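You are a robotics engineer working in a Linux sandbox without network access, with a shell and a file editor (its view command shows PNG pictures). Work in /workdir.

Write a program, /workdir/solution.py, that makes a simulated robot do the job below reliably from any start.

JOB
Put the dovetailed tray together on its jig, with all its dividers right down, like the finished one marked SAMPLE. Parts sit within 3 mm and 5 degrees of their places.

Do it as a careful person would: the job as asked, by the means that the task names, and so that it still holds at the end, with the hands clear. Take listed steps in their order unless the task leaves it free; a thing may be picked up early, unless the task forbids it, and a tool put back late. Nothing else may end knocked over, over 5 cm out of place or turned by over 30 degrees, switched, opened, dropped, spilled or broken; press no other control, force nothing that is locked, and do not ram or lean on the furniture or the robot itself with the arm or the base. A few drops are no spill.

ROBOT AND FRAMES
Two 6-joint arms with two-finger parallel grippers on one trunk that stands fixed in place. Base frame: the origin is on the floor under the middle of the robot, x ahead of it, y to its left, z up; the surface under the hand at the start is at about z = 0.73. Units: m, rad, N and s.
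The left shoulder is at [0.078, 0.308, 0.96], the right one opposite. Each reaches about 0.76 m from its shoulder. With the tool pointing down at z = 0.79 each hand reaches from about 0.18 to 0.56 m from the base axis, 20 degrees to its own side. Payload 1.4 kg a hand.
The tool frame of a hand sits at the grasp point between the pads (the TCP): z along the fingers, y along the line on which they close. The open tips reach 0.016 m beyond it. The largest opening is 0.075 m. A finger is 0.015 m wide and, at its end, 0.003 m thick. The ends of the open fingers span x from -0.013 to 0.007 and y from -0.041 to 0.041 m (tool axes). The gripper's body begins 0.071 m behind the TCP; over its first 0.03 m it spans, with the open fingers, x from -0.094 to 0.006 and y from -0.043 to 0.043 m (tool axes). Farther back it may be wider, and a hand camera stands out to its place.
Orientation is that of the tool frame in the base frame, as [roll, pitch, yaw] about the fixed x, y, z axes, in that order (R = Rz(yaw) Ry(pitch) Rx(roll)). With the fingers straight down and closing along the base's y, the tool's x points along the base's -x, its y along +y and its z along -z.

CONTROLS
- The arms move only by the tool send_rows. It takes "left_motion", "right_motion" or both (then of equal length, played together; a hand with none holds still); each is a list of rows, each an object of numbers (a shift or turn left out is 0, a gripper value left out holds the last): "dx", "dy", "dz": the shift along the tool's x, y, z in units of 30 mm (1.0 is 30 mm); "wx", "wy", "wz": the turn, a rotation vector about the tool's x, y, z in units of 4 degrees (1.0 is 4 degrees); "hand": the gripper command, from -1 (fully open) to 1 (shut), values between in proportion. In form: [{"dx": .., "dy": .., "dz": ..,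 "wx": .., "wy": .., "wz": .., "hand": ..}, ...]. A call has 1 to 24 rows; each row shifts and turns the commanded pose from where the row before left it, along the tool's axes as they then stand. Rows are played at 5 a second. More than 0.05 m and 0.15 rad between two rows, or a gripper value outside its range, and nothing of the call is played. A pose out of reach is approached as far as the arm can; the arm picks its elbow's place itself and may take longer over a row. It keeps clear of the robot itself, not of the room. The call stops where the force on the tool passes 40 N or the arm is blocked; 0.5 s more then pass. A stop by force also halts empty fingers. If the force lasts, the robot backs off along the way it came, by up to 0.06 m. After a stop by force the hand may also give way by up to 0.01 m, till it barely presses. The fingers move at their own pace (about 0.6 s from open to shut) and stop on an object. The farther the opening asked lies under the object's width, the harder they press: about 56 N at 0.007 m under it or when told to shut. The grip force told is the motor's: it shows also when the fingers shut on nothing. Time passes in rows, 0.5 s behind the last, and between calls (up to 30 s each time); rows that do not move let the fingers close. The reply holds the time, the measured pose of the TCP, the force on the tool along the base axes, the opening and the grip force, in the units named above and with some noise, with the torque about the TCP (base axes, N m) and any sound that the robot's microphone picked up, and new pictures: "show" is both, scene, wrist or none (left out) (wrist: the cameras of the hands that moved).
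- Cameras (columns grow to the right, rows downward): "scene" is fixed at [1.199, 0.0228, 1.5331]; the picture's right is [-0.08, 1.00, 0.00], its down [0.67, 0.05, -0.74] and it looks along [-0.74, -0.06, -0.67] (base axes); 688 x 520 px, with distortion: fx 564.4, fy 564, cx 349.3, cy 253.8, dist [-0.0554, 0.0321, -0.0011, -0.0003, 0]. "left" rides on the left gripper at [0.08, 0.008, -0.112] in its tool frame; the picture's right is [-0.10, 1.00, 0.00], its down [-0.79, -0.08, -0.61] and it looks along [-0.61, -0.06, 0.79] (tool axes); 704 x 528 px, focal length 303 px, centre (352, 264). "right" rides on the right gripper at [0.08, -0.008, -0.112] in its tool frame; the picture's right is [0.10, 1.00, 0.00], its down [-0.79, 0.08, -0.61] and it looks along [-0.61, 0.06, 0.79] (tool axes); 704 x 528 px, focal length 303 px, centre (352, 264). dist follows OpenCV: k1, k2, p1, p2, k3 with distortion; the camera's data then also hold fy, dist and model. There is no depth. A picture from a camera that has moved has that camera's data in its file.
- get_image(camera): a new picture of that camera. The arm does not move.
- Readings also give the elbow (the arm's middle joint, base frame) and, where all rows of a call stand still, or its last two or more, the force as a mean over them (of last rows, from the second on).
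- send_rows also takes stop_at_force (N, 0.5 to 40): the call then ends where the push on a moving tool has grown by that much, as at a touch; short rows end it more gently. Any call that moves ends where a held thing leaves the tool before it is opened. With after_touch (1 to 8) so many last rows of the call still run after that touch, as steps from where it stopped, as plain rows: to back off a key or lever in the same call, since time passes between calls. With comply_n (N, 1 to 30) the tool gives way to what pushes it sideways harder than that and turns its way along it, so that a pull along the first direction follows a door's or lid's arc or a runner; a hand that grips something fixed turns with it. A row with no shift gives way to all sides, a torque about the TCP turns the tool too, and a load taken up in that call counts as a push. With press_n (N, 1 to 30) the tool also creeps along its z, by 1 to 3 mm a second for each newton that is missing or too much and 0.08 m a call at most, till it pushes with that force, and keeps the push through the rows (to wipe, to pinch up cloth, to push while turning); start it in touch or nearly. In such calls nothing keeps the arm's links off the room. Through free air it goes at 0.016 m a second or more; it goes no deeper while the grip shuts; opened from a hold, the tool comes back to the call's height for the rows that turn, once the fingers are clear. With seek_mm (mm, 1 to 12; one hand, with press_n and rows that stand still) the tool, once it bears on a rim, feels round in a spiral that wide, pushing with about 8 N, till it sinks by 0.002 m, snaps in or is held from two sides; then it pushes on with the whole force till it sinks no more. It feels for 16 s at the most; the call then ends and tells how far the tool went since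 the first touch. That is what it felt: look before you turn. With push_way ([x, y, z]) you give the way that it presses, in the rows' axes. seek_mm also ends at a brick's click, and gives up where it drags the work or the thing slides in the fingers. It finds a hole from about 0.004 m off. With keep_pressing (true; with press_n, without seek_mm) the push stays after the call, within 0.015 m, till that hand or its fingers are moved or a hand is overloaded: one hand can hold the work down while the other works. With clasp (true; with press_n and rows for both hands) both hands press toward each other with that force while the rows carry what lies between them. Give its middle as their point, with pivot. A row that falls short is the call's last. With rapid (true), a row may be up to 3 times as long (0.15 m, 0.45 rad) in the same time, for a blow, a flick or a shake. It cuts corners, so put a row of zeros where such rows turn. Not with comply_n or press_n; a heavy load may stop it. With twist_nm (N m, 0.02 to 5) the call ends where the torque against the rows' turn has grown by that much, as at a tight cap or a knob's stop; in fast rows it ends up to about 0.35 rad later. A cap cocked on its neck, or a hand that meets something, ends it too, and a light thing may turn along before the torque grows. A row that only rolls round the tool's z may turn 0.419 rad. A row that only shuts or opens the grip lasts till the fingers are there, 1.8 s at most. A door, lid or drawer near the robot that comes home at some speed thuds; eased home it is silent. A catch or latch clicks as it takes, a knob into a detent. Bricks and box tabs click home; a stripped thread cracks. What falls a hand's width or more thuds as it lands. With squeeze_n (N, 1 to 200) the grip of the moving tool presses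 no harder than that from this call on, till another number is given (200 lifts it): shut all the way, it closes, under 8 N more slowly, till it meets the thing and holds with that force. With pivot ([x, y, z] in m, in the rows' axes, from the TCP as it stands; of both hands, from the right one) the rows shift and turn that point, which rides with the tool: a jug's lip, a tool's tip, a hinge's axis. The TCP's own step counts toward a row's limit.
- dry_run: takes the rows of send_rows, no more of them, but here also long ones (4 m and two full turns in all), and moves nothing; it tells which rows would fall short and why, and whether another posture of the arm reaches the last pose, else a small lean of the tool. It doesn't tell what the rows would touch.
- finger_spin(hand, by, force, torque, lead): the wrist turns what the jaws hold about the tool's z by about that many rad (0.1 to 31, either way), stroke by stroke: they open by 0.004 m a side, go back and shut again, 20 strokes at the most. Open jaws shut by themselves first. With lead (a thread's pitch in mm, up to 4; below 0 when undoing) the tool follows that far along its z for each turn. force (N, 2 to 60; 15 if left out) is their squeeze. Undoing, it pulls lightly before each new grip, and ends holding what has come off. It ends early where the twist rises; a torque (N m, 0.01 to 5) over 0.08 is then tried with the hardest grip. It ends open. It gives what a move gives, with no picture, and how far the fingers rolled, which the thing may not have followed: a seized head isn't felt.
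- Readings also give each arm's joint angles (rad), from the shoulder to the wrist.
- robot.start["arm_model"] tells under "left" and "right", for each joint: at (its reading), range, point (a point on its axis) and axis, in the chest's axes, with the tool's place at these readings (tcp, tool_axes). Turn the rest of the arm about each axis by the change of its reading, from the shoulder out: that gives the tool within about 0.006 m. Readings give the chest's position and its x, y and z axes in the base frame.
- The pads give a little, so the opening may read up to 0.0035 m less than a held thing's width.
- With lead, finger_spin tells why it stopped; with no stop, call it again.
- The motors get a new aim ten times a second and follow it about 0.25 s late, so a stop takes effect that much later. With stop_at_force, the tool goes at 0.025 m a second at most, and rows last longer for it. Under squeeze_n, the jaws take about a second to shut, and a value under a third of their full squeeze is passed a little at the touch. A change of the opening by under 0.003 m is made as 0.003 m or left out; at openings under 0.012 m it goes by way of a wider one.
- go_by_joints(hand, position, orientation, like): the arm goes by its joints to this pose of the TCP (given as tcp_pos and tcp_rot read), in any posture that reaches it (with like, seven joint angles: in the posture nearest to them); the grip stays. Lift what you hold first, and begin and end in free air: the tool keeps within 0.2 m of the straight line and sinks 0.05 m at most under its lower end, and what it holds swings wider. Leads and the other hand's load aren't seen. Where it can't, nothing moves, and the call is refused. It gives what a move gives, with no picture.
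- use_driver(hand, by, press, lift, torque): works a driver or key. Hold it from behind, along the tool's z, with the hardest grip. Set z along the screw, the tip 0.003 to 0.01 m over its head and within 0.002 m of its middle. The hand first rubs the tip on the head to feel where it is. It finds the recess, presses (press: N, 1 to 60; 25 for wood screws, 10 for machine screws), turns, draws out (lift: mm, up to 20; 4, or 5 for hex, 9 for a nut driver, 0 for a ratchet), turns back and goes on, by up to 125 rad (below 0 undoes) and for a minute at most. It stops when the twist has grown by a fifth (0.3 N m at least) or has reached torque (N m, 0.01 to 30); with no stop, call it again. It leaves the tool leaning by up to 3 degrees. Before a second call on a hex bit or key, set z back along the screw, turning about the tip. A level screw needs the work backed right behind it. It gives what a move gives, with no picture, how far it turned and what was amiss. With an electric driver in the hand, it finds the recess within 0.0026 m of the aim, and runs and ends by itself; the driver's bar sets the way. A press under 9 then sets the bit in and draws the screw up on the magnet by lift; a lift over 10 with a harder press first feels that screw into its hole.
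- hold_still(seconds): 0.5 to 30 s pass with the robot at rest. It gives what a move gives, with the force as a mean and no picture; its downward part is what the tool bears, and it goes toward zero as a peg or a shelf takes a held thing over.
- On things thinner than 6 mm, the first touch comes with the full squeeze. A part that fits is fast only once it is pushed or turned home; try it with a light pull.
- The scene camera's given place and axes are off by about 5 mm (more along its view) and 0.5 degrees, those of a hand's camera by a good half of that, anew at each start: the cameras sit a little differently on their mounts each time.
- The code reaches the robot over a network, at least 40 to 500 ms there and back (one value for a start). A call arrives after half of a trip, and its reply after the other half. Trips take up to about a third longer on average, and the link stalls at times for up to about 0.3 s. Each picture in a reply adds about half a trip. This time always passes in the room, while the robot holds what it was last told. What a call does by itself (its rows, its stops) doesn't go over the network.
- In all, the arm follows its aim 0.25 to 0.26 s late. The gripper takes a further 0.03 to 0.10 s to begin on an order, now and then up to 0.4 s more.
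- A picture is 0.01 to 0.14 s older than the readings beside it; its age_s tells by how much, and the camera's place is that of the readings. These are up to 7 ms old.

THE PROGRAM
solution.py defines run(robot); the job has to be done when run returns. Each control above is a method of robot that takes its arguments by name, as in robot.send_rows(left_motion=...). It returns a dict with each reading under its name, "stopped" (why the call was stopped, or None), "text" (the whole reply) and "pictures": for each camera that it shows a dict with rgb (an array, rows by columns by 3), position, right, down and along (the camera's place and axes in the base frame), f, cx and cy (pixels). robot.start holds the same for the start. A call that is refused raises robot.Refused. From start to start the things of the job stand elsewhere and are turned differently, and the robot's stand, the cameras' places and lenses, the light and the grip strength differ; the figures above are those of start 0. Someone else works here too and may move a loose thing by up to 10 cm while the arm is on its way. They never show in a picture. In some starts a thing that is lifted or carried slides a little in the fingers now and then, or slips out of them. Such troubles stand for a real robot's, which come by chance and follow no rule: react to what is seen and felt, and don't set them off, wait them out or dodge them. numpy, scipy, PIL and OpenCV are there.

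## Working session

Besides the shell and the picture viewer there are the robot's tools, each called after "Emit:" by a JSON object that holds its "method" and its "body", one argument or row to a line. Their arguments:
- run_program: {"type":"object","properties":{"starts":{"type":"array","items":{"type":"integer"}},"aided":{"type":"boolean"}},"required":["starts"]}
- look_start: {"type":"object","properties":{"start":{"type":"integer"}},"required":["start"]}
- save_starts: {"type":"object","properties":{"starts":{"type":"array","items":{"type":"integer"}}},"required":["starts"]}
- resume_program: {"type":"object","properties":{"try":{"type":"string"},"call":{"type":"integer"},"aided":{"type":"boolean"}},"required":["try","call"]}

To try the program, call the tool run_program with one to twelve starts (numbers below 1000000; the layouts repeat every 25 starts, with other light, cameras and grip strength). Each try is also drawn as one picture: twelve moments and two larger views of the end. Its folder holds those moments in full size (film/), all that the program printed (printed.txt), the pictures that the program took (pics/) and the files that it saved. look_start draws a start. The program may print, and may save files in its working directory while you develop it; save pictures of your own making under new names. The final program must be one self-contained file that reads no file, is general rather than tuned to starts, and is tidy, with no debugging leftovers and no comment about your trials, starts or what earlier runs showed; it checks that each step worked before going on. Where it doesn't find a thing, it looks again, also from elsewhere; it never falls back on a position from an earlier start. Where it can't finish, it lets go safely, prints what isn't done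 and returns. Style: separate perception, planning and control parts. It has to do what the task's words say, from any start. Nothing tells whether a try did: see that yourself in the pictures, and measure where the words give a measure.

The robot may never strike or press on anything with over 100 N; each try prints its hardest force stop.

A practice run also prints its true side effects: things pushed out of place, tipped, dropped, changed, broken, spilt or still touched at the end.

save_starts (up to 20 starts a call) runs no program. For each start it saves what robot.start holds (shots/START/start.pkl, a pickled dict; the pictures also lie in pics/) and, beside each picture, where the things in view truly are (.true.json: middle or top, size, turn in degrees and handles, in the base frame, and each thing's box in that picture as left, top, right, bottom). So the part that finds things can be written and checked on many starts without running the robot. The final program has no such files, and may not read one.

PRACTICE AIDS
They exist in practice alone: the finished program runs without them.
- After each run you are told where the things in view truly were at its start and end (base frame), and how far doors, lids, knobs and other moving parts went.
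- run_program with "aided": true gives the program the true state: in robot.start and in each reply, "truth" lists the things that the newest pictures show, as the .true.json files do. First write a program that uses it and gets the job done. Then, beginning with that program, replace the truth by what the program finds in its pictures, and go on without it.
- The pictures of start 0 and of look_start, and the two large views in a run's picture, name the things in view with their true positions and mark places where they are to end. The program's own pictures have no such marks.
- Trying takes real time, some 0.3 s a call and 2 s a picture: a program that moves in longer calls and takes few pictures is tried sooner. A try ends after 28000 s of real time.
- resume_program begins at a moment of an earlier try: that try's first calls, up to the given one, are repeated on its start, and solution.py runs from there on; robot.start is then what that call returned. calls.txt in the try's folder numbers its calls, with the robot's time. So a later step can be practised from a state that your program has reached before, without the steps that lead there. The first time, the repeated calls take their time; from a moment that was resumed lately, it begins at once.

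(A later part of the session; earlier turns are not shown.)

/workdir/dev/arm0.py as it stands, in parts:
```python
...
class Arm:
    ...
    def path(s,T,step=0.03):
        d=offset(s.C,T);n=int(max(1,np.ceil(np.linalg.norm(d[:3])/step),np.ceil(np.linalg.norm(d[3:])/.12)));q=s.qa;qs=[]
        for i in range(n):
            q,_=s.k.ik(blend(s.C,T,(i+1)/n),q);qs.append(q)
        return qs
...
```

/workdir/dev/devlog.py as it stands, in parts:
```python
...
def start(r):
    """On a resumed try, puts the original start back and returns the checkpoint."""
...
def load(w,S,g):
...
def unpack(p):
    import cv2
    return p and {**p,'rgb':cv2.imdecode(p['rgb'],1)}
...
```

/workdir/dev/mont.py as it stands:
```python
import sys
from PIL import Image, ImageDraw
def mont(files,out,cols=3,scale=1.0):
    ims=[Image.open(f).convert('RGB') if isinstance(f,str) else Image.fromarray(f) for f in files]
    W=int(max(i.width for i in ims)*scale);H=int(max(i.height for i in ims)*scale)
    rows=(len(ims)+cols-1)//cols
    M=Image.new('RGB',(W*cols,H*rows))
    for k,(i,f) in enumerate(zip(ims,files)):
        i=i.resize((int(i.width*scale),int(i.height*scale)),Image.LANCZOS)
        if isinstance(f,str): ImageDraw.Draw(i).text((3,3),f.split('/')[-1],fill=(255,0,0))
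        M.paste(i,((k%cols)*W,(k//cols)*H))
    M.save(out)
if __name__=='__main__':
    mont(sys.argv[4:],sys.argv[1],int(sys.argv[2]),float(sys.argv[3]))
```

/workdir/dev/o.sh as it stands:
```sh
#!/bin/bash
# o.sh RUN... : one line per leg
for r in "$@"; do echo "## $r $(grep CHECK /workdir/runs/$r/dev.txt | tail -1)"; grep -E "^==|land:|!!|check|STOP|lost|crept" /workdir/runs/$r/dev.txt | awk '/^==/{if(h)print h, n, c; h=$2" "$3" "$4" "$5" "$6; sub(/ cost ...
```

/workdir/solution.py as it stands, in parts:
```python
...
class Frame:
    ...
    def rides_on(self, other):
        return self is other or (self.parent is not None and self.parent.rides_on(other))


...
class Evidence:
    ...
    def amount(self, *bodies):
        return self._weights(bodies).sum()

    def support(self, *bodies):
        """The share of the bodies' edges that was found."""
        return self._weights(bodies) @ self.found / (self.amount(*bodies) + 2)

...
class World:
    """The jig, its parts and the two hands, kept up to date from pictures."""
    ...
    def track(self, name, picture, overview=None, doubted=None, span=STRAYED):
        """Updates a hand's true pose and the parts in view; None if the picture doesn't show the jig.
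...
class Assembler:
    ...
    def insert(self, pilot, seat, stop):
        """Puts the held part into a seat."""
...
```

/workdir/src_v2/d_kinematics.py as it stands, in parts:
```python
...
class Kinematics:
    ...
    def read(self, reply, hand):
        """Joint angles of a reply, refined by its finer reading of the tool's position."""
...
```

```bash
cd /workdir && grep -nE "^==|gripped|STOPPED|trouble|moved" runs/016_start121/dev.txt | cut -c1-170 | head -70; for r in runs/01[2-6]*; do echo $r picks $(grep -c gripped $r/dev.txt 2>/dev/null) moved $(grep -c '!! moved' $r/dev.txt 2>/dev/null) left $(grep -c 'left the tool' $r/dev.txt 2>/dev/null); done; ls runs/016_start121 runs/015_start104
```

```text
20:== set down left cost 0.0 grasp [-2.9 0.0 34.3 0.0 166.0 0.0] lean 0 short 0.0
33:  gripped 13.4 50.5
34:STOPPED 0 11 stopped in row 7 (left hand): the held thing left the tool; the commanded pose is now the measured one
35:  !! trouble stopped in row 7 (left hand): the held thing left the tool; the commanded pose is now the measured one
60:== set down left cost 1.1 grasp [-2.8 0.0 33.9 0.0 159.0 0.0] lean 0 short 0.0
67:  gripped 13.4 51.3
89:== far side left cost 8.5 grasp [-3.0 0.0 35.4 -0.0 -173.0 -0.0] lean -15 short 0.0045000000000000005
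96:  gripped 13.4 51.1
127:  !! moved [-0.4 0.7 4.8 -14.5 -0.2 0.1]
137:  !! moved [-0.8 -0.4 1.5 1.5 -0.3 0.1]
175:  !! trouble the hand doesn't get to the part
206:== near side left cost 2.0 grasp [-2.9 0.0 34.3 0.0 166.0 0.0] lean 0 short 0.0
213:  gripped 13.4 51.0
217:  !! trouble injected
221:== put back left cost [30.0 290.0 10.0 0.0 0.0 0.0]
432:== near side left cost 3.0 grasp [-2.9 0.0 34.3 0.0 166.0 0.0] lean 0 short 0.0
439:  gripped 13.4 50.9
462:  !! moved [-0.3 -0.3 0.0 0.2 0.0 -0.1]
466:== set down right cost 0.7 grasp [3.0 -0.0 34.6 -179.7 0.0 11.0] lean 0 short 0.0
474:  gripped 13.2 51.1
496:== right end right cost 0.3 grasp [-38.9 0.0 34.3 0.0 166.0 0.0] lean 0 short 0.0
503:  gripped 13.2 50.5
508:STOPPED 0 22 stopped in row 10 (right hand): the held thing left the tool; the commanded pose is now the measured one
509:  !! trouble stopped in row 10 (right hand): the held thing left the tool; the commanded pose is now the measured one
536:== right end right cost 2.0 grasp [-38.8 0.0 37.9 0.0 159.0 0.0] lean 0 short 0.0
544:  gripped 13.2 51.2
585:  !! moved [-11.6 -0.2 -5.7 0.0 14.6 -0.2]
652:== set down right cost 0.5 grasp [2.9 -0.0 34.3 -178.7 0.0 21.9] lean 0 short 0.0
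659:  gripped 13.2 51.2
663:  !! trouble injected
667:== put back right cost [0.0 -316.0 10.0 0.0 0.0 180.0]
750:== set down right cost 1.5 grasp [2.9 -0.0 34.3 -178.7 0.0 21.9] lean 0 short 0.0
758:  gripped 13.2 50.7
780:== left end left cost 0.0 grasp [2.9 -0.0 34.3 -178.7 0.0 21.9] lean 0 short 0.0
788:  gripped 13.2 51.1
892:  !! moved [1.2 -0.0 0.4 0.1 -2.1 0.0]
918:== far long divider left cost 1.6 grasp [-46.5 0.0 29.3 0.0 145.0 0.0] lean 0 short 0.0
925:  gripped 5.3 50.8
929:  !! trouble injected
933:== put back left cost [30.0 244.0 10.0 0.0 0.0 0.0]
1098:== put back left cost [-165.0 0.0 -20.0 0.0 0.0 -60.0]
1101:  !! moved [0.6 0.0 2.0 -0.2 -2.3 -0.1]
1136:== far long divider left cost 2.0 grasp [-38.5 0.0 25.3 0.0 145.0 0.0] lean 0 short 0.0
1147:  gripped 5.3 51.2
1267:  !! trouble the hand's camera has lost the jig
1271:== put back left cost [-165.0 0.0 -20.0 0.0 0.0 -60.0]
1311:  !! moved [0.2 -4.8 -0.4 0.3 0.1 4.5]
1321:  !! moved [0.2 -0.4 -11.8 0.6 -9.1 0.3]
1328:  !! moved [2.2 -5.0 11.6 -0.0 8.5 4.2]
1367:== left end left cost 2.0 grasp [2.9 -0.0 34.3 -178.7 0.0 21.9] lean 0 short 0.0
1371:  !! moved [0.5 -5.7 0.0 0.0 -0.3 4.4]
1381:  gripped 13.2 50.8
1510:  !! moved [2.4 0.2 0.3 0.9 -3.6 -0.5]
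1554:  !! moved [1.9 0.2 0.2 1.1 -3.2 -0.6]
1611:  !! moved [2.6 0.1 0.5 1.0 -4.6 -0.6]
1651:  !! moved [2.1 -0.1 0.3 1.1 -3.2 -0.5]
1691:  !! moved [1.7 -0.3 0.2 1.1 -2.5 -0.7]
1765:  !! moved [3.1 -0.3 -1.1 0.5 -2.6 -0.7]
1822:  !! trouble it doesn't go in
1826:== put back left cost [-10.0 0.0 12.0 0.0 0.0 90.0]
1842:== put back left cost [-10.0 0.0 12.0 0.0 0.0 120.0]
runs/012_start0 picks 8 moved 0 left 0
runs/012_start14 picks 2 moved 0 left 0
runs/012_start2 picks 5 moved 0 left 0
runs/012_start3 picks 6 moved 0 left 0
runs/012_start6 picks 1 moved 0 left 0
runs/012_start9 picks 2 moved 0 left 0
runs/013_start14 picks 13 moved 3 left 0
runs/013_start2 picks 12 moved 7 left 0
runs/014_start25 picks 12 moved 4 left 0
runs/014_start28 picks 12 moved 2 left 0
runs/014_start30 picks 13 moved 2 left 0
runs/014_start34 picks 14 moved 11 left 0
runs/015_start104 picks moved left
runs/015_start110 picks moved left
runs/016_start121 picks 14 moved 16 left 4
runs/016_start126 picks 16 moved 4 left 0
runs/015_start104:
calls.txt
film
film.png
pics
printed.txt
solution.py

runs/016_start121:
calls.txt
ck_0.pkl
ck_1.pkl
ck_2.pkl
ck_3.pkl
ck_4.pkl
dbg
dev.txt
film
film.png
log.pkl
pics
printed.txt
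solution.py
start.pkl
```

```bash
cd /workdir && for r in runs/013* runs/014* runs/016_start126; do echo "## $r"; grep -E "^==|!! moved" $r/dev.txt | awk '/^==/{h=$2" "$3" "$4" "$5;next}{print h, $0}' | cut -c1-110; done; grep -n "left the tool" runs/016_start121/dev.txt runs/016_start121/calls.txt | cut -c1-250; grep -c "left the tool" runs/01*/calls.txt
```

```text
## runs/013_start14
far side left cost   !! moved [0.6 0.2 3.6 -12.4 -0.1 0.1]
far side left cost   !! moved [-0.2 -2.9 -0.9 1.8 -0.6 0.3]
near side left cost   !! moved [-0.2 -1.4 0.1 -1.2 -0.0 -0.1]
## runs/013_start2
far side right cost   !! moved [0.1 1.1 3.5 -12.1 -0.1 0.0]
far side right cost   !! moved [1.3 -2.2 1.3 0.1 -0.8 0.3]
near side left cost   !! moved [0.4 -1.1 0.0 -0.8 -0.2 -0.1]
set down right cost   !! moved [-0.1 -0.1 -0.2 -0.4 0.1 0.1]
far long divider left   !! moved [-0.1 -0.5 -0.1 0.4 0.0 -0.1]
short divider 3 right   !! moved [1.7 0.2 -2.5 -0.4 0.8 0.1]
short divider 3 right   !! moved [-1.2 0.1 3.0 -0.1 -1.1 0.0]
## runs/014_start25
far side right cost   !! moved [-0.5 -2.0 1.1 -5.4 -0.1 -0.2]
far side right cost   !! moved [-0.7 -1.2 -0.1 -1.8 -0.3 -0.1]
near side left cost   !! moved [0.0 -0.3 0.1 -0.2 -0.1 -0.1]
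short divider 4 right   !! moved [-1.8 1.2 1.2 2.1 0.1 0.1]
## runs/014_start28
set down left cost   !! moved [0.1 0.2 -0.1 0.2 0.0 -0.2]
near side left cost   !! moved [0.6 -0.8 -0.1 -0.7 -0.2 -0.1]
## runs/014_start30
set down right cost   !! moved [2.1 -0.0 -2.7 -0.1 -3.5 0.0]
short divider 4 right   !! moved [2.3 1.5 0.2 2.1 0.7 0.1]
## runs/014_start34
far side left cost   !! moved [-0.9 -1.2 0.9 0.2 -0.0 -0.1]
near side left cost   !! moved [-0.3 -1.7 0.0 -1.6 -0.1 -0.1]
set down right cost   !! moved [-0.2 -0.0 -0.4 0.2 0.1 0.0]
set down right cost   !! moved [-0.6 0.0 -5.1 -0.1 0.4 -0.0]
set down right cost   !! moved [-1.2 -0.0 -0.5 0.1 0.1 -0.1]
left end left cost   !! moved [-0.6 -0.5 -23.5 -0.7 0.2 -0.1]
near long divider left   !! moved [-0.3 -0.5 1.0 -0.0 0.2 -0.0]
short divider 2 right   !! moved [3.5 0.9 3.1 1.4 1.2 0.2]
short divider 2 left   !! moved [-5.0 0.2 -0.3 0.1 -1.3 0.1]
short divider 3 right   !! moved [2.7 0.1 1.0 0.1 1.2 0.1]
short divider 3 left   !! moved [-15.3 0.3 5.6 0.1 18.4 0.1]
## runs/016_start126
far side right cost   !! moved [-0.3 0.2 2.6 -8.2 -0.2 -0.1]
near side left cost   !! moved [-0.4 -0.4 0.1 -0.1 -0.1 -0.2]
far long divider right   !! moved [-2.9 -0.0 -2.3 0.1 1.1 -0.0]
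put back right cost   !! moved [1.4 0.0 1.5 -0.0 -2.5 -0.0]
runs/016_start121/dev.txt:34:STOPPED 0 11 stopped in row 7 (left hand): the held thing left the tool; the commanded pose is now the measured one
runs/016_start121/dev.txt:35:  !! trouble stopped in row 7 (left hand): the held thing left the tool; the commanded pose is now the measured one
runs/016_start121/dev.txt:508:STOPPED 0 22 stopped in row 10 (right hand): the held thing left the tool; the commanded pose is now the measured one
runs/016_start121/dev.txt:509:  !! trouble stopped in row 10 (right hand): the held thing left the tool; the commanded pose is now the measured one
runs/010_start3/calls.txt:0
runs/010_start5/calls.txt:0
runs/011_start5/calls.txt:0
runs/012_start0/calls.txt:0
runs/012_start14/calls.txt:0
runs/012_start2/calls.txt:0
runs/012_start3/calls.txt:0
runs/012_start6/calls.txt:0
runs/012_start9/calls.txt:0
runs/013_start14/calls.txt:0
runs/013_start2/calls.txt:0
runs/014_start25/calls.txt:0
runs/014_start28/calls.txt:0
runs/014_start30/calls.txt:0
runs/014_start34/calls.txt:0
runs/015_start104/calls.txt:0
runs/015_start110/calls.txt:0
runs/016_start121/calls.txt:0
runs/016_start126/calls.txt:0
```

View /workdir/runs/016_start121/film.png

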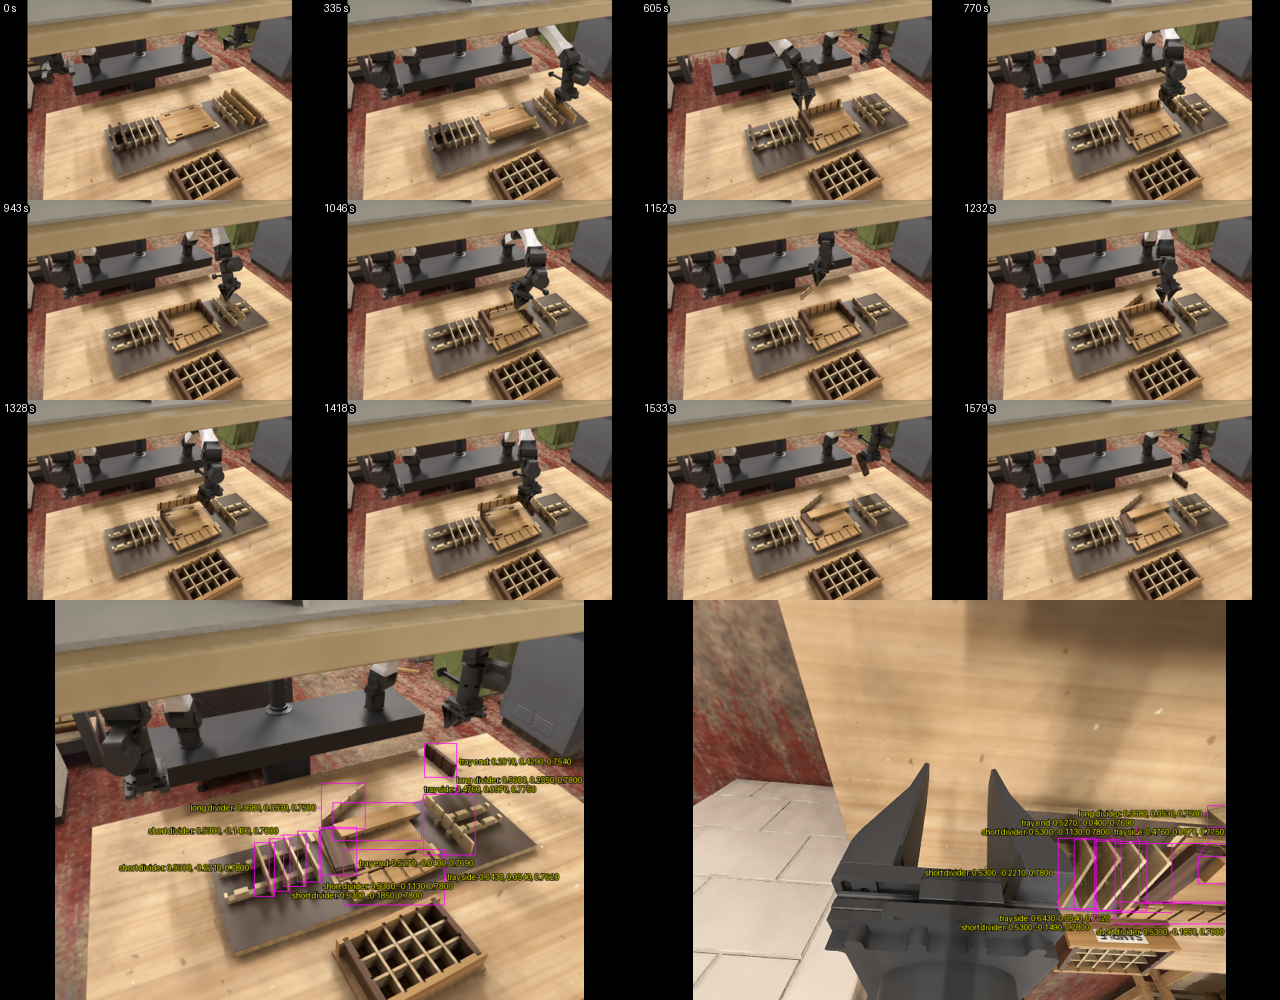

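```bash
cd /workdir && sed -n 536,650p runs/016_start121/dev.txt | grep -vE "^    (step|err|review)" | cut -c1-200 | sed -E 's/ mid \[.*//' | head -90
```

```text
== right end right cost 2.0 grasp [-38.8 0.0 37.9 0.0 159.0 0.0] lean 0 short 0.0
  follow left n=8 miss [-1 -7 5 3 -4 2] F [3.0, 0.8, -0.1]
  follow right n=16 miss [6 1 -2 3 6 3] F [-6.9, -2.9, -0.2]
  pic 117 t=528 0.80/868 surprise [-1.8 -0.9 0.3 0.1 0.0 -0.0]
    aligned [-0.2 0.0 0.1 0.4 0.1 -0.2]
  follow right n=11 miss [1 -6 8 -8 0 -2] F [-0.2, 1.5, 3.3]
  pic 118 t=532 0.73/737 surprise [-0.5 -0.9 0.7 0.1 0.0 0.0]
    aligned [-0.4 -0.4 -0.0 0.5 -0.0 -0.3]
  gripped 13.2 51.2
  follow right n=13 miss [-0 6 -3 -7 -1 -1] F [-0.2, 0.5, -4.3]
  pic 119 t=538 0.80/798 surprise [0.8 1.0 -0.2 -0.2 0.1 0.2] part 0.83/145 [0.1 0.2 -0.0 0.4 -0.1 -0.0] ERR [0.0 -0.4 -0.1 0.2 0.4 0.0]
  follow right n=18 miss [-6 -2 -0 -9 -6 -1] F [-10.0, -7.4, -2.5]
  pic 120 t=543 0.84/1452 surprise [-0.6 0.4 0.2 0.0 0.0 -0.1] part 0.90/148 [-0.1 0.3 0.1 0.4 0.1 -0.0] ERR [0.0 0.4 -0.4 -0.2 0.6 1.0]
  follow right n=3 miss [-1 -1 -8 4 2 3] F [1.5, -0.2, 2.4]
  pic 121 t=546 0.86/1427 surprise [-0.0 0.1 0.8 -0.1 -0.0 -0.1] part 0.92/92 [-0.0 0.3 -0.0 0.4 0.2 0.0] ERR [0.5 0.0 -0.1 -0.2 0.4 0.0]
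  land: lat [2.4 0.7 0.3] h [9.6 10.3] roll 0.2 b 0.0
  pic 122 t=548 0.87/1434 surprise [-0.2 0.3 -0.4 -0.0 -0.0 -0.1] part 0.91/74 [-0.1 0.2 -0.0 0.3 0.2 -0.0] ERR [0.3 -0.0 -0.6 -0.1 0.2 0.0]
  land: lat [1.1 1.5 1.4] h [6.6 6.3] roll 0.2 b 0.0
  follow right n=4 miss [0 -5 -0 0 0 -0] F [-10.1, -6.2, 0.4]
  pic 123 t=550 0.85/1440 surprise [-0.1 0.1 -0.2 -0.0 -0.0 0.0] part 0.91/92 [-0.1 0.3 -0.0 0.4 0.1 0.0] ERR [0.8 0.2 -0.2 -0.0 0.9 1.0]
  land: lat [-0.7 0.5 0.6] h [-0.2 -2.2] roll -0.2 b 0.0
    work in -1.0 0
  pic 124 t=553 0.84/1442 surprise [-0.3 0.1 -0.5 -0.0 -0.1 0.0] part 0.91/93 [-0.1 0.3 -0.0 0.4 0.1 0.0] ERR [0.8 0.2 -0.2 -0.0 0.9 1.0]
  land: lat [-0.7 0.5 0.5] h [-0.2 -2.2] roll -0.2 b 0.1
    drag 1 bearing -1.0 wedged False
  pic 125 t=556 0.84/1431 surprise [-0.0 0.2 0.0 -0.0 0.0 0.0] part 0.92/93 [-0.1 0.3 -0.0 0.4 0.2 -0.0] ERR [0.2 0.0 -0.1 -0.1 0.8 1.0]
  land: lat [-0.5 0.3 0.3] h [-0.2 -2.0] roll -0.2 b 0.1
    work in 0.0 1
  pic 126 t=558 0.85/1444 surprise [-0.4 -0.4 -0.2 0.1 -0.1 0.0] part 0.90/92 [-0.0 0.3 -0.0 0.3 0.2 0.0] ERR [0.8 -0.0 -0.2 -0.1 0.9 1.0]
  land: lat [-0.7 0.3 0.3] h [-0.1 -2.3] roll -0.2 b 0.3
    drag 3 bearing -1.0 wedged False
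  pic 127 t=561 0.84/1360 surprise [0.5 0.5 0.7 -0.1 0.1 -0.0] part 0.93/93 [-0.1 0.3 -0.1 0.4 0.2 -0.0] ERR [1.0 -0.0 -0.6 -0.3 0.7 1.0]
  land: lat [1.8 -0.1 -0.6] h [-3.2 -4.0] roll -0.7 b 0.1
  follow right n=10 miss [1 -53 -36 41 10 -14] F [0.5, 0.7, 16.6]
  pic 128 t=564 0.72/1296 surprise [-3.5 -3.3 -2.1 0.4 -0.4 0.3] part 0.52/90 [-0.2 0.1 -0.0 0.1 0.0 -0.1] ERR [4.9 0.2 6.3 -0.0 3.3 10.0]
  land: lat [13.3 -0.0 0.6] h [-13.2 -5.5] roll 0.2 b 0.1
  !! landing again
  follow right n=4 miss [1 13 11 -28 5 0] F [-2.8, -1.3, -7.7]
  follow right n=2 miss [-1 3 13 -64 23 -12] F [-1.6, -3.8, -8.0]
  !! moved [-11.6 -0.2 -5.7 0.0 14.6 -0.2]
  pic 129 t=569 0.68/1311 surprise [1.8 -0.5 3.5 0.1 0.4 -0.0] part 0.88/120 [0.0 -0.1 -0.0 0.0 -0.0 -0.2] ERR [0.2 0.5 0.3 -0.3 11.9 12.0]
  land: lat [3.7 0.5 0.6] h [11.8 -16.4] roll -0.1 b 0.0
  !! landing again
  follow right n=5 miss [0 16 11 -20 0 1] F [-0.8, -1.2, -8.3]
  follow right n=6 miss [-2 12 -5 23 -6 7] F [8.4, 5.2, -1.6]
  pic 130 t=575 0.72/1262 surprise [0.6 2.2 1.2 -0.4 0.2 -0.2] part 0.80/122 [-0.2 -0.2 -0.1 0.1 0.1 -0.2] ERR [-0.4 -0.3 0.3 -0.3 1.9 2.0]
  land: lat [-5.8 -0.2 -1.0] h [1.5 -2.9] roll -0.3 b 0.0
  !! landing again
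  follow right n=2 miss [-0 -4 5 -12 0 -1] F [-0.5, 0.2, -5.2]
  follow right n=1 miss [1 2 -2 -4 2 -6] F [4.1, 3.2, 0.3]
  pic 131 t=579 0.78/1161 surprise [-0.3 -0.2 0.1 0.1 0.0 0.0] part 0.83/125 [-0.1 -0.2 -0.1 0.1 0.1 -0.2] ERR [0.1 -0.2 -0.4 0.2 0.3 1.0]
  land: lat [1.6 0.3 1.2] h [8.3 8.9] roll -0.2 b 0.0
  pic 132 t=581 0.79/1158 surprise [0.0 -0.3 -0.7 0.0 0.1 0.0] part 0.83/69 [0.1 0.0 -0.1 0.0 0.0 -0.0] ERR [0.3 0.3 0.1 0.0 0.4 0.0]
  land: lat [1.8 1.1 1.4] h [7.7 8.6] roll 0.0 b 0.0
  follow right n=4 miss [0 -3 0 -2 0 0] F [-4.0, -4.0, 2.3]
  pic 133 t=584 0.76/1207 surprise [0.4 -0.1 0.2 0.0 0.1 -0.0] part 0.84/66 [-0.1 -0.0 -0.1 0.0 0.1 -0.1] ERR [0.2 -0.2 0.4 -0.0 0.9 1.0]
  land: lat [-0.4 -0.6 -0.3] h [-1.9 -3.4] roll -0.6 b 0.0
    work in -1.0 0
  pic 134 t=586 0.68/1184 surprise [0.1 0.5 -0.5 -0.1 0.1 0.0] part 0.87/56 [0.1 -0.0 0.1 0.0 -0.1 -0.1] ERR [0.3 -0.1 -0.2 0.2 1.7 2.0]
  land: lat [-4.7 -0.6 0.1] h [-7.3 -11.0] roll -0.6 b 0.0
  !! landing again
  follow right n=4 miss [-0 1 -4 -1 1 0] F [-0.5, -1.1, -4.6]
  follow right n=1 miss [1 -1 -5 0 1 1] F [6.7, 6.2, -0.8]
    crept
  pic 135 t=592 0.79/1132 surprise [0.2 0.0 0.5 0.1 -0.0 -0.1] part 0.82/124 [-0.0 -0.1 -0.1 0.1 0.1 -0.2] ERR [0.2 0.0 0.3 -0.4 0.6 1.0]
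  land: lat [2.9 1.8 0.7] h [9.6 11.0] roll 0.2 b 0.0
  pic 136 t=594 0.80/1134 surprise [-0.4 0.2 -0.5 -0.1 -0.0 -0.0] part 0.84/68 [0.1 0.0 -0.1 0.0 0.0 -0.0] ERR [-0.2 0.7 0.4 0.2 0.5 1.0]
  land: lat [2.4 1.7 2.1] h [8.9 10.0] roll 0.0 b 0.0
  follow right n=4 miss [0 -0 1 -0 0 -0] F [-3.6, -3.1, 1.6]
  pic 137 t=596 0.78/1209 surprise [0.1 0.1 0.1 -0.0 0.0 0.0] part 0.87/65 [-0.0 -0.0 -0.1 0.1 0.1 -0.1] ERR [0.0 -0.2 0.6 0.2 1.2 1.0]
  land: lat [-0.6 -0.7 -0.2] h [-3.4 -5.4] roll -0.8 b 0.0
  follow right n=9 miss [1 1 -7 15 2 2] F [1.3, -0.6, 7.1]
  pic 138 t=599 0.77/1101 surprise [-1.2 -0.1 -0.1 0.1 -0.0 -0.1] part 0.69/14 [-0.1 -0.0 -0.1 0.1 -0.2 -0.1] ERR [0.2 0.3 -0.0 -0.1 0.4 0.0]
  land: lat [-0.2 -0.4 -0.7] h [-48.0 -48.1] roll -0.4 b 0.0
  follow right n=6 miss [0 -2 6 -4 1 1] F [1.3, -0.6, -4.4]
  pic 139 t=605 0.79/1341 surprise [2.0 -0.7 0.5 0.1 0.2 -0.1] part 0.87/99 [0.0 -0.3 -0.0 0.4 0.0 -0.1] ERR [0.5 0.4 -0.0 -0.2 0.4 0.0]
  check [0.0 -0.5 -0.0 0.4 0.0 -0.1]
  !! press
  follow right n=5 miss [3 -6 16 -7 2 -4] F [-9.8, -5.7, -0.3]
  pic 140 t=607 0.78/1268 surprise [1.9 2.1 -0.1 -0.2 0.3 -0.1]
    aligned [0.4 0.2 -0.0 -0.2 0.1 -0.1]
  follow right n=2 miss [1 12 -0 4 -1 -1] F [2.0, 0.5, 2.8]
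  pic 141 t=609 0.77/1285 surprise [-0.3 0.3 0.5 -0.1 -0.1 0.0]
  pic 142 t=612 0.78/1260 surprise [0.2 -0.0 0.4 0.0 0.0 -0.0]
    aligned [0.4 -0.1 0.2 -0.2 0.0 0.1]
  follow right n=2 miss [3 1 2 21 2 1] F [-5.0, -3.4, 8.3]
  follow right n=4 miss [-0 -3 -1 6 1 0] F [0.2, -0.6, -5.0]
  pic 143 t=618 0.78/1332 surprise [0.3 -0.8 -0.1 0.1 0.1 -0.0] part 0.89/117 [-0.0 -0.3 -0.0 0.3 0.0 -0.1] ERR [0.5 0.5 -0.0 -0.2 0.3 0.0]
  check [-0.0 -0.5 -0.0 0.3 0.0 -0.1]
```

```bash
cd /workdir && cat dev/sup.py dev/rp.py dev/v.py dev/t2.py dev/tr.py; dev/o.sh 016_start126 014_start34 014_start25 014_start28 014_start30
```

```text
"""support of every resting part in each look without a held part"""
import sys,pickle,glob,numpy as np
sys.path.insert(0,'/workdir/dev');sys.path.insert(0,'/workdir')
import solution as S,devlog as dev
g=vars(S)
for run in sys.argv[1:]:
    d=f'/workdir/runs/{run}';st=pickle.load(open(d+'/start.pkl','rb'));w=S.World(st)
    Ds=[pickle.load(open(f,'rb')) for f in sorted(glob.glob(d+'/dbg/*.pkl'))];Ds=[D for D in Ds if 'state' in D];out=[]
    for i,D in enumerate(Ds):
        if D['state']['hands'][D['name']][1] is not None or D['doubted'] is not None or i<4: continue
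        nxt=next((E['state']['hands'][E['name']][1] for E in Ds[i:] if E['state']['hands'][E['name']][1] is not None),None)
        if nxt is None: continue
        dev.load(w,D['state'],g);ev=w.track(D['name'],dev.unpack(D['picture']));p=w.parts[nxt]
        first=Ds[i-1]['doubted'] is not None or i==4
        out.append(('\n' if first else '')+f'{p.kind.name[:2]} {ev.support(p):.2f}/{ev.amount(p):.0f}')
    print(run,' '.join(out).replace('\n','| '))
"""rp.py RUN.. : replay the doubted looks"""
import sys,pickle,glob,numpy as np
sys.path.insert(0,'/workdir/dev');sys.path.insert(0,'/workdir')
import solution as S,devlog as dev
g=vars(S)
for run in sys.argv[1:]:
    d=f'/workdir/runs/{run}';st=pickle.load(open(d+'/start.pkl','rb'));w=S.World(st)
    for f in sorted(glob.glob(d+'/dbg/*.pkl')):
        D=pickle.load(open(f,'rb'))
        if D.get('doubted') is None: continue
        dev.load(w,D['state'],g);p=w.parts[D['doubted']];rest=p.rest
        span=S.STRAYED if p.play is S.STANDING else S.TIPPED if p.kind is S.SIDE else S.STUCK
        out=[];dev.say=lambda *a:out.append(' '.join(map(str,a)).strip())
        ev=w.track(D['name'],dev.unpack(D['picture']),dev.unpack(D['overview']),p,span)
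        top=S.shift(z=.7*p.kind.height);e=dev.error(w,p,D['truth'],D['jig'])
        print(run,f[-7:-4],p.kind.name[:5],out[0][7:],'M' if len(out)>1 else '',dev.vec(S.offset(rest@top,p.local@top)),f'{ev.support(p):.2f}',dev.vec(e,[1]*6) if e is not None else '')
"""v.py RUN cols scale n1 n2 ... -> pics/a.png ; n followed by s shows the scene view (cropped)"""
import sys,pickle,glob,cv2,numpy as np
from mont import mont
def render(D,k,s,label):
    j,uv,found=D['views'][k];im=cv2.imdecode(D['picture']['rgb'] if j is None else j,1)
    if k:
        c=np.clip(np.median(uv,axis=0) if len(uv) else [350,330],[118,88],[688-118,520-88]).astype(int)
        im=im[c[1]-88:c[1]+88,c[0]-117:c[0]+117];uv=uv-(c-[117,88]);s*=3
    im=cv2.resize((255*(im/255.)**.75).astype('uint8'),None,fx=s,fy=s,interpolation=cv2.INTER_CUBIC)
    for (u,v),c in zip(uv,found): cv2.circle(im,(int(((u+.5)*s-.5)*8),int(((v+.5)*s-.5)*8)),6 if s>1.3 else 3,(0,255,0) if c else (255,0,0),-1,cv2.LINE_AA,3)
    cv2.putText(im,label,(4,16),0,.5,(255,0,0),1,cv2.LINE_AA);return im
if __name__=='__main__':
    run=glob.glob(f'/workdir/runs/{sys.argv[1]}')[0] if glob.glob(f'/workdir/runs/{sys.argv[1]}') else glob.glob(f'/workdir/runs/{sys.argv[1]}*')[0];s=float(sys.argv[3]);ims=[]
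    for n in sys.argv[4:]:
        k=int(n.endswith('s'));n=int(n.rstrip('s'))
        f=f'{run}/dbg/{n:03d}.pkl' if n>0 else sorted(glob.glob(run+'/dbg/*.pkl'))[n]
        ims.append(render(pickle.load(open(f,'rb')),k,s,f[-7:-4]))
    mont(ims,'/workdir/pics/a.png',int(sys.argv[2]))
from show import *
import time,pickle,json,glob
from f_plan import *
def gdesc(kind,g):
    T=g.tool@shift(x=-3*MM);f=T[0,0]<0
    return f"{'A' if f else 'B'} u={T[0,3]*1000*(1 if f else -1):.0f} tilt={np.degrees(np.arcsin(T[0,2]))*(1 if f else -1):.0f} d={(kind.height-T[2,3])*1000:.0f}"
for n in [int(a) for a in sys.argv[1:]]:
    s=pickle.load(open(f'shots/{n}/start.pkl','rb'));w=World(s)
    ok=w.oversee(s['pictures']['scene']);print('START',n,ok,(w.jig.local[:3,3]*1000).round(),round(heading(w.jig.local)/DEG,1))
    P=Planner(w,{h:Calibration(Kinematics(s,h)) for h in HANDS})
    print([(h[0],round(float(np.linalg.norm((P.lookout(h,apply(w.jig.world,(0,y*sg,0)),sg*yaw*DEG,tilt*DEG)[:3,3]-apply(w.jig.world,(0,y*sg,0)))[:2])),2)) for h,sg in (('left',1),('right',-1)) for y,yaw,tilt in ((.2,-10,20),(.1,50,10),(.26,0,15),(0,0,15),(-.1,0,15),(-.26,0,15))])
    for seat in SEATS:
        t=time.time();r=P.route(seat,[p for p in w.parts if p.kind is seat.kind and not p.seat])
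        if not r: print(seat.name,'NO ROUTE');part=[p for p in w.parts if p.kind is seat.kind and not p.seat][0]
        else:
            part,legs=r
            print(f'{seat.name:18s} y={part.local[1,3]*1000:.0f}',' | '.join(f"{l.hand} {gdesc(seat.kind,l.grasp)} yaw={heading(l.stop.pose)/DEG:.0f} lean={l.stop.lean/DEG:.0f} sh={l.stop.short*1000:.0f} c={l.cost:.1f}" for l in legs),f'{time.time()-t:.1f}s')
        part.expect(w.bottom,IN_SEAT,seat.spot);part.local=seat.spot;part.seat=seat
"""tr.py RUN name n1 n2 : truth of parts"""
import sys,pickle
sys.path.insert(0,'/workdir/dev')
run,name,a,b=sys.argv[1:5]
for n in range(int(a),int(b)+1):
    D=pickle.load(open(f'/workdir/runs/{run}/dbg/{n:03d}.pkl','rb'))
    if 'truth' not in D: continue
    print(n,' | '.join(f"{t['name'][-7:]} {[round((c-j)*1000,1) for c,j in zip(t['centre'],D['jig'].tolist())]} y{t['yaw']:.1f} t{t.get('tilt',0):.0f}" for t in D['truth'] if any(k in t['name'] for k in name.split(','))))
## 016_start126 CHECKPOINT 9 t=1870.4 real=4105
down left 2 ;far side right 6 cM | !! press | !! trouble the hand doesn't get to the part;near side left 0 | !! trouble injected;put back left 51 AAAA;near side left 6 cM;down right 2 ;right end right 8 | !! press;left end right 0 | !! trouble injected;put back right 22 AAAA;left end right 15 ;far long right 0 M | !! trouble injected;put back right 45 AccAAMAcAAAA;put back right 3 ;far long right 10 ;near long left 6 c | !! press;short 1 right 7 ;short 2 right 0 | !! trouble injected;put back right 34 AAAAAAAA;put back right 35 AAcAAAAAA;put back right 3 ;short 2 right 6 ;short 3 right 4 | !! press;short 4 right 5 c
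## 014_start34 CHECKPOINT 8 t=626.0 real=1347
down left 3 ;far side left 8 M;near side left 8 M;down right 2 M;right end right 10 ;down right 2 MM;left end left 6 M;far long left 4 ;near long left 5 M;short 1 right 4 ;short 2 right 6 M | !! trouble it isn't seated;short 2 left 4 M;short 3 right 5 M | !! trouble it isn't seated;short 3 left 91 AAAAAAMAAAA | !! trouble it doesn't go in | !! gave up a part is still in the hand
## 014_start25 CHECKPOINT 9 t=513.2 real=1196
down left 3 ;far side right 7 MM;near side left 5 M;down right 2 ;right end right 5 ;left end right 4 ;far long right 4 ;near long left 8 ;short 1 right 4 ;short 2 right 6 ;short 3 right 4 ;short 4 right 5 M
## 014_start28 CHECKPOINT 9 t=500.0 real=1134
down left 3 M;far side right 5 ;near side left 4 M;down right 3 ;right end right 5 ;left end right 7 ;far long left 6 ;near long left 3 ;short 1 right 6 ;short 2 right 5 ;short 3 right 5 ;short 4 right 5 
## 014_start30 CHECKPOINT 9 t=590.9 real=1341
far side left 7 ;near side left 4 ;down right 3 M;right end left 5 ;down right 3 ;left end left 5 ;far long left 4 ;near long left 5 ;short 1 right 6 ;short 2 right 8 ;short 3 right 6 ;short 4 right 5 M | !! trouble it isn't seated;short 4 right 5 
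```

```bash
cd /workdir && python - <<'E'
import re,glob,numpy as np
for r in sorted(glob.glob('runs/01[346]*')):
    t=open(r+'/dev.txt').read()
    if '121' in r: continue
    for leg in t.split('\n== ')[1:]:
        h=leg.split('\n')[0]
        if 'down' in h or 'put back' in h: continue
        L=re.findall(r'land: lat \[(\S+) (\S+) (\S+)\] h \[(\S+) (\S+)\]',leg)
        L=np.array(L,float)
        if not len(L): continue
        k=[i for i in range(len(L)) if L[i,3:].max()<-2.9]
        print(r[5:],h[:h.index('cost')],h[h.index('short '):][-9:] if 'short 0' in h else '', ' | '.join(f'{L[i,0]:.1f} [{L[i,3]:.0f} {L[i,4]:.0f}]' for i in k[-5:]))
E
python - <<'E'
import re,glob,numpy as np
S={}
for r in sorted(glob.glob('/workdir/runs/01[346]*')):
    t=open(r+'/dev.txt').read()
    for leg in t.split('\n== ')[1:]:
        h=leg.split('\n')[0];k='side' if 'side' in h else 'end' if ' end' in h else 'long' if 'long' in h else 'short' if h.startswith('short') else 'other'
        for s,a in re.findall(r'part (\S+)/(\d+) .*\n  land',leg): S.setdefault(k,[]).append((float(s),float(a)))
for k,v in S.items():
    v=np.array(v);print(k,len(v),np.percentile(v[v[:,1]>20,0],[1,5,10,25,50]).round(2),np.percentile(v[:,1],[1,5,25,50]))
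E
```

```text
013_start14 far side left  short 0.0 0.7 [-4 -4] | 0.5 [-4 -4] | 0.5 [-4 -4] | 0.5 [-4 -4]
013_start14 near side left  short 0.0 -0.2 [-8 -8] | -0.2 [-8 -8]
013_start14 right end left  short 0.0 -3.6 [-7 -12] | 1.2 [-4 -4] | 0.2 [-47 -48]
013_start14 left end left  short 0.0 -0.7 [-6 -4] | 0.3 [-48 -47]
013_start14 far long divider left  short 0.0 0.7 [-17 -17] | -0.3 [-47 -48]
013_start14 near long divider left  short 0.0 -0.3 [-4 -5] | -0.2 [-48 -48]
013_start14 short divider 1 left  ort 0.016 -0.3 [-8 -10] | 1.0 [-34 -34]
013_start14 short divider 2 left  ort 0.016 -0.2 [-4 -5] | 1.6 [-31 -30]
013_start14 short divider 3 right  ort 0.016 0.1 [-6 -8] | 1.3 [-30 -30]
013_start14 short divider 4 right  ort 0.008 -0.9 [-9 -10] | 0.6 [-36 -35] | 0.1 [-48 -48]
013_start2 far side right  short 0.0 -0.1 [-4 -4] | 0.0 [-4 -4] | 0.0 [-4 -4] | 0.1 [-4 -4]
013_start2 near side left  short 0.0 0.6 [-9 -8] | 0.6 [-9 -8]
013_start2 right end right  short 0.0 -3.3 [-10 -13] | -1.6 [-8 -10] | 0.6 [-49 -49]
013_start2 left end right  short 0.0 0.4 [-17 -13] | 0.4 [-48 -48]
013_start2 far long divider left  short 0.0 0.6 [-15 -15] | -0.7 [-47 -49]
013_start2 near long divider left  short 0.0 -1.3 [-9 -11] | -0.5 [-47 -48]
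013_start2 short divider 1 right  ort 0.016 -0.4 [-5 -6] | 0.5 [-29 -28] | 0.6 [-36 -37]
013_start2 short divider 2 right  ort 0.008 -0.7 [-9 -11] | 0.4 [-38 -38]
013_start2 short divider 3 right  ort 0.008 1.3 [-9 -9] | 0.8 [-38 -39]
013_start2 short divider 4 right  ort 0.008 1.1 [-12 -13] | -0.2 [-39 -40]
014_start25 far side right  ort 0.002 -0.6 [-5 -5]
014_start25 near side left  short 0.0 -0.3 [-5 -7] | -0.3 [-8 -8]
014_start25 right end right  short 0.0 -2.3 [-8 -11] | -0.0 [-48 -48]
014_start25 left end right  short 0.0 0.0 [-5 -4] | -0.2 [-48 -48]
014_start25 far long divider right  ort 0.016 -0.4 [-7 -10] | 0.5 [-32 -32]
014_start25 near long divider left  short 0.0 -0.5 [-9 -13] | -0.3 [-48 -48]
014_start25 short divider 1 right  short 0.0 0.2 [-6 -8] | -0.1 [-48 -49]
014_start25 short divider 2 right  ort 0.008 0.6 [-5 -7] | -0.3 [-41 -40]
014_start25 short divider 3 right  ort 0.008 -0.7 [-4 -6] | 0.3 [-39 -39]
014_start25 short divider 4 right  ort 0.008 -1.4 [-6 -8] | -0.7 [-40 -40]
014_start28 far side right  short 0.0 0.3 [-8 -7]
014_start28 near side left  short 0.0 0.3 [-8 -8]
014_start28 right end right  short 0.0 0.3 [-9 -10] | 0.2 [-49 -49]
014_start28 left end right  short 0.0 0.4 [-4 -4] | -0.0 [-48 -48]
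014_start28 far long divider left  short 0.0 0.9 [-10 -13] | 0.8 [-47 -48]
014_start28 near long divider left  short 0.0 -0.6 [-4 -6] | -0.8 [-48 -48]
014_start28 short divider 1 right  ort 0.008 -0.6 [-5 -7] | 0.0 [-38 -37]
014_start28 short divider 2 right  ort 0.008 -1.0 [-7 -8] | -0.3 [-38 -38]
014_start28 short divider 3 right  ort 0.008 -0.9 [-11 -13] | -0.3 [-40 -41]
014_start28 short divider 4 right  ort 0.008 0.2 [-14 -16] | 0.4 [-42 -43]
014_start30 far side left  rt 0.0035 0.3 [-4 -4]
014_start30 near side left  short 0.0 0.5 [-8 -8]
014_start30 right end left  short 0.0 1.1 [-3 -4] | 0.2 [-48 -48]
014_start30 left end left  short 0.0 0.7 [-12 -9] | 0.3 [-48 -48]
014_start30 far long divider left  short 0.0 -0.4 [-4 -4] | 0.0 [-47 -48]
014_start30 near long divider left  short 0.0 0.8 [-12 -11] | -0.4 [-48 -48]
014_start30 short divider 1 right  ort 0.016 -0.4 [-12 -15] | 0.3 [-29 -30]
014_start30 short divider 2 right  ort 0.008 0.0 [-10 -12] | 0.9 [-37 -37]
014_start30 short divider 3 right  ort 0.008 0.1 [-5 -6] | 0.9 [-40 -40]
014_start30 short divider 4 right  ort 0.008 -1.1 [-7 -8] | 0.0 [-39 -39]
014_start30 short divider 4 right  short 0.0 0.8 [-13 -15] | 2.5 [-49 -49]
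014_start34 far side left  000000005 0.3 [-4 -4]
014_start34 near side left  short 0.0 0.3 [-6 -6] | 0.2 [-8 -8]
014_start34 right end right  short 0.0 -1.7 [-12 -15] | 0.1 [-48 -49]
014_start34 left end left  short 0.0 0.7 [-12 -9] | 0.4 [-46 -46] | 0.2 [-49 -48]
014_start34 far long divider left  short 0.0 -0.0 [-4 -4] | -0.1 [-48 -48]
014_start34 near long divider left  short 0.0 0.4 [-11 -13] | 0.2 [-47 -48]
014_start34 short divider 1 right  ort 0.016 -0.5 [-12 -14] | 0.9 [-31 -31]
014_start34 short divider 2 right  ort 0.016 -0.3 [-9 -11] | 1.0 [-30 -30]
014_start34 short divider 2 left  ort 0.008 -1.1 [-9 -11] | -0.5 [-39 -39]
014_start34 short divider 3 right  ort 0.008 -0.2 [-8 -10] | 0.8 [-40 -40]
014_start34 short divider 3 left  ort 0.008 -0.0 [-4 -5] | 6.7 [-23 -20] | -3.3 [-4 -8] | -3.1 [-7 -9] | -3.2 [-4 -7]
016_start126 far side right  ort 0.002 -0.6 [-6 -6]
016_start126 near side left  short 0.0 -0.7 [-5 -7] | -0.7 [-8 -8]
016_start126 right end right  short 0.0 -0.7 [-12 -17] | -0.3 [-48 -48]
016_start126 left end right  short 0.0 0.4 [-18 -12] | 0.2 [-48 -47]
016_start126 far long divider right  short 0.0 -0.5 [-3 -6] | -0.4 [-47 -48]
016_start126 near long divider left  short 0.0 0.1 [-3 -4] | 0.1 [-46 -48] | 0.3 [-48 -48]
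016_start126 short divider 1 right  ort 0.008 -0.8 [-13 -14] | -0.2 [-38 -38]
016_start126 short divider 2 right  ort 0.008 -0.8 [-11 -14] | -0.0 [-41 -41]
016_start126 short divider 3 right  ort 0.008 -0.3 [-4 -6] | 0.4 [-41 -43]
016_start126 short divider 4 right  ort 0.008 -0.8 [-3 -6] | 0.3 [-41 -40]
other 340 [0.37 0.46 0.53 0.6  0.71] [ 23.  27.  70. 119.]
side 99 [0.56 0.62 0.68 0.71 0.79] [ 86.92  93.6  123.   149.  ]
end 230 [0.2  0.25 0.29 0.59 0.8 ] [ 22.   65.  116.  125.5]
long 93 [0.45 0.48 0.52 0.59 0.66] [ 14.92  19.6   68.   138.  ]
short 285 [0.54 0.58 0.6  0.64 0.68] [13.84 21.   49.   54.  ]
```

```bash
cd /workdir && cat > dev/seated.py <<'E'
"""support of every seated part in each look"""
import sys,pickle,glob,numpy as np
sys.path.insert(0,'/workdir/dev');sys.path.insert(0,'/workdir')
import solution as S,devlog as dev
g=vars(S)
for run in sys.argv[1:]:
    d=f'/workdir/runs/{run}';st=pickle.load(open(d+'/start.pkl','rb'));w=S.World(st);rows=[]
    for f in sorted(glob.glob(d+'/dbg/*.pkl'))[:int(250)]:
        D=pickle.load(open(f,'rb'))
        if 'state' not in D: continue
        dev.load(w,D['state'],g)
        if not any(p.seat for p in w.parts): continue
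        ev=w.track(D['name'],dev.unpack(D['picture']))
        if ev: rows+=[(int(f[-7:-4]),i,p.seat.name if p.seat else 'rack',ev.support(p),ev.amount(p)) for i,p in enumerate(w.parts) if p.rides_on(w.jig)]
    pickle.dump(rows,open(f'/tmp/seated_{run}.pkl','wb'))
E
export OMP_NUM_THREADS=1 OPENBLAS_NUM_THREADS=1; time ( python dev/seated.py 016_start121 014_start25 & python dev/seated.py 014_start30 014_start34; wait )
python - <<'E'
import pickle,numpy as np,glob
for f in sorted(glob.glob('/tmp/seated_*.pkl')):
    R=pickle.load(open(f,'rb'));print(f)
    for k in ('far side','near side','end','long','short'):
        v=np.array([r[3:] for r in R if k in r[2] and r[4]>40])
        if len(v): print('  ',k,len(v),np.percentile(v[:,0],[0,2,10,50]).round(2))
    if '121' in f: print([(r[0],round(r[3],2),round(r[4])) for r in R if r[2]=='far side' and 118<r[0]<150])
E
```

```text
/tmp/seated_014_start25.pkl
   far side 92 [0.67 0.76 0.8  0.87]
   near side 73 [0.05 0.49 0.61 0.77]
   end 108 [0.54 0.61 0.73 0.83]
   long 79 [0.72 0.74 0.8  0.85]
   short 41 [0.71 0.72 0.75 0.82]
/tmp/seated_014_start30.pkl
   far side 117 [0.74 0.78 0.81 0.92]
   near side 94 [0.62 0.66 0.69 0.79]
   end 129 [0.39 0.73 0.78 0.9 ]
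   long 108 [0.75 0.79 0.83 0.87]
   short 80 [0.72 0.73 0.75 0.82]
/tmp/seated_014_start34.pkl
   far side 200 [0.67 0.8  0.85 0.92]
   near side 181 [0.03 0.54 0.64 0.96]
   end 296 [0.41 0.69 0.73 0.9 ]
   long 264 [0.65 0.77 0.81 0.85]
   short 200 [0.66 0.69 0.79 0.84]
/tmp/seated_016_start121.pkl
   far side 195 [0.06 0.09 0.15 0.37]
   near side 86 [0.18 0.33 0.55 0.67]
   end 86 [0.55 0.55 0.58 0.84]
[(119, np.float64(0.85), 149), (120, np.float64(0.85), 161), (121, np.float64(0.9), 151), (122, np.float64(0.89), 148), (123, np.float64(0.81), 145), (124, np.float64(0.83), 145), (125, np.float64(0.86), 146), (126, np.float64(0.85), 145), (127, np.float64(0.87), 150), (128, np.float64(0.39), 161), (129, np.float64(0.23), 167), (130, np.float64(0.14), 166), (131, np.float64(0.34), 175), (132, np.float64(0.33), 175), (133, np.float64(0.21), 164), (134, np.float64(0.29), 156), (135, np.float64(0.34), 176), (136, np.float64(0.38), 176), (137, np.float64(0.36), 163), (138, np.float64(0.3), 133), (139, np.float64(0.38), 180), (140, np.float64(0.22), 201), (141, np.float64(0.28), 201), (142, np.float64(0.32), 202), (143, np.float64(0.23), 199), (144, np.float64(0.32), 22), (145, np.float64(0.22), 12), (146, np.float64(0.28), 35), (147, np.float64(0.23), 72), (148, np.float64(0.37), 48), (149, np.float64(0.37), 45)]
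real	2m1.332s
user	3m37.696s
sys	0m3.654s
```

```bash
cd /workdir && python dev/tr.py 016_start121 side,end 126 131; python - <<'E'
import pickle,numpy as np,glob
for f in sorted(glob.glob('/tmp/seated_014*.pkl')):
    R=pickle.load(open(f,'rb'));print(f,[(r[0],r[2],float(round(r[3],2)),round(r[4])) for r in R if r[3]<0.5 and r[4]>40])
E
cd dev && python v.py 016_start121 2 1 127 128 129 130
```

```text
126 ay side [71.0, 1.0, 32.0] y90.0 t0 | ay side [-72.0, 1.0, 32.0] y-90.0 t0 | ray end [-2.0, -103.0, 83.0] y90.0 t1 | ray end [0.0, -361.0, 34.0] y-90.0 t0
127 ay side [71.0, 0.0, 32.0] y90.0 t2 | ay side [-71.0, 0.0, 32.0] y-90.0 t0 | ray end [1.0, -104.0, 81.0] y90.0 t1 | ray end [0.0, -361.0, 34.0] y-90.0 t0
128 ay side [74.0, 0.0, 33.0] y90.0 t8 | ay side [-70.0, 0.0, 32.0] y-90.0 t4 | ray end [7.0, -104.0, 68.0] y90.0 t10 | ray end [0.0, -361.0, 34.0] y-90.0 t0
129 ay side [74.0, 0.0, 45.0] y90.0 t9 | ay side [-73.0, 0.0, 34.0] y-90.0 t4 | ray end [7.0, -104.0, 81.0] y90.0 t12 | ray end [0.0, -361.0, 34.0] y-90.0 t0
130 ay side [63.0, -1.0, 42.0] y90.0 t6 | ay side [-71.0, 0.0, 32.0] y-90.0 t0 | ray end [-5.0, -104.0, 83.0] y90.0 t2 | ray end [0.0, -361.0, 34.0] y-90.0 t0
131 ay side [112.0, -1.0, 12.0] y94.0 t96 | ay side [-71.0, 0.0, 32.0] y-90.0 t0 | ray end [1.0, -103.0, 93.0] y90.0 t1 | ray end [0.0, -361.0, 34.0] y-90.0 t0
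/tmp/seated_014_start25.pkl [(44, 'rack', 0.49, 218), (49, 'near side', 0.49, 192), (51, 'near side', 0.49, 199), (52, 'near side', 0.05, 187)]
/tmp/seated_014_start30.pkl [(52, 'right end', 0.39, 96), (74, 'left end', 0.47, 72)]
/tmp/seated_014_start34.pkl [(62, 'near side', 0.11, 190), (63, 'near side', 0.03, 185), (101, 'left end', 0.41, 145)]
```

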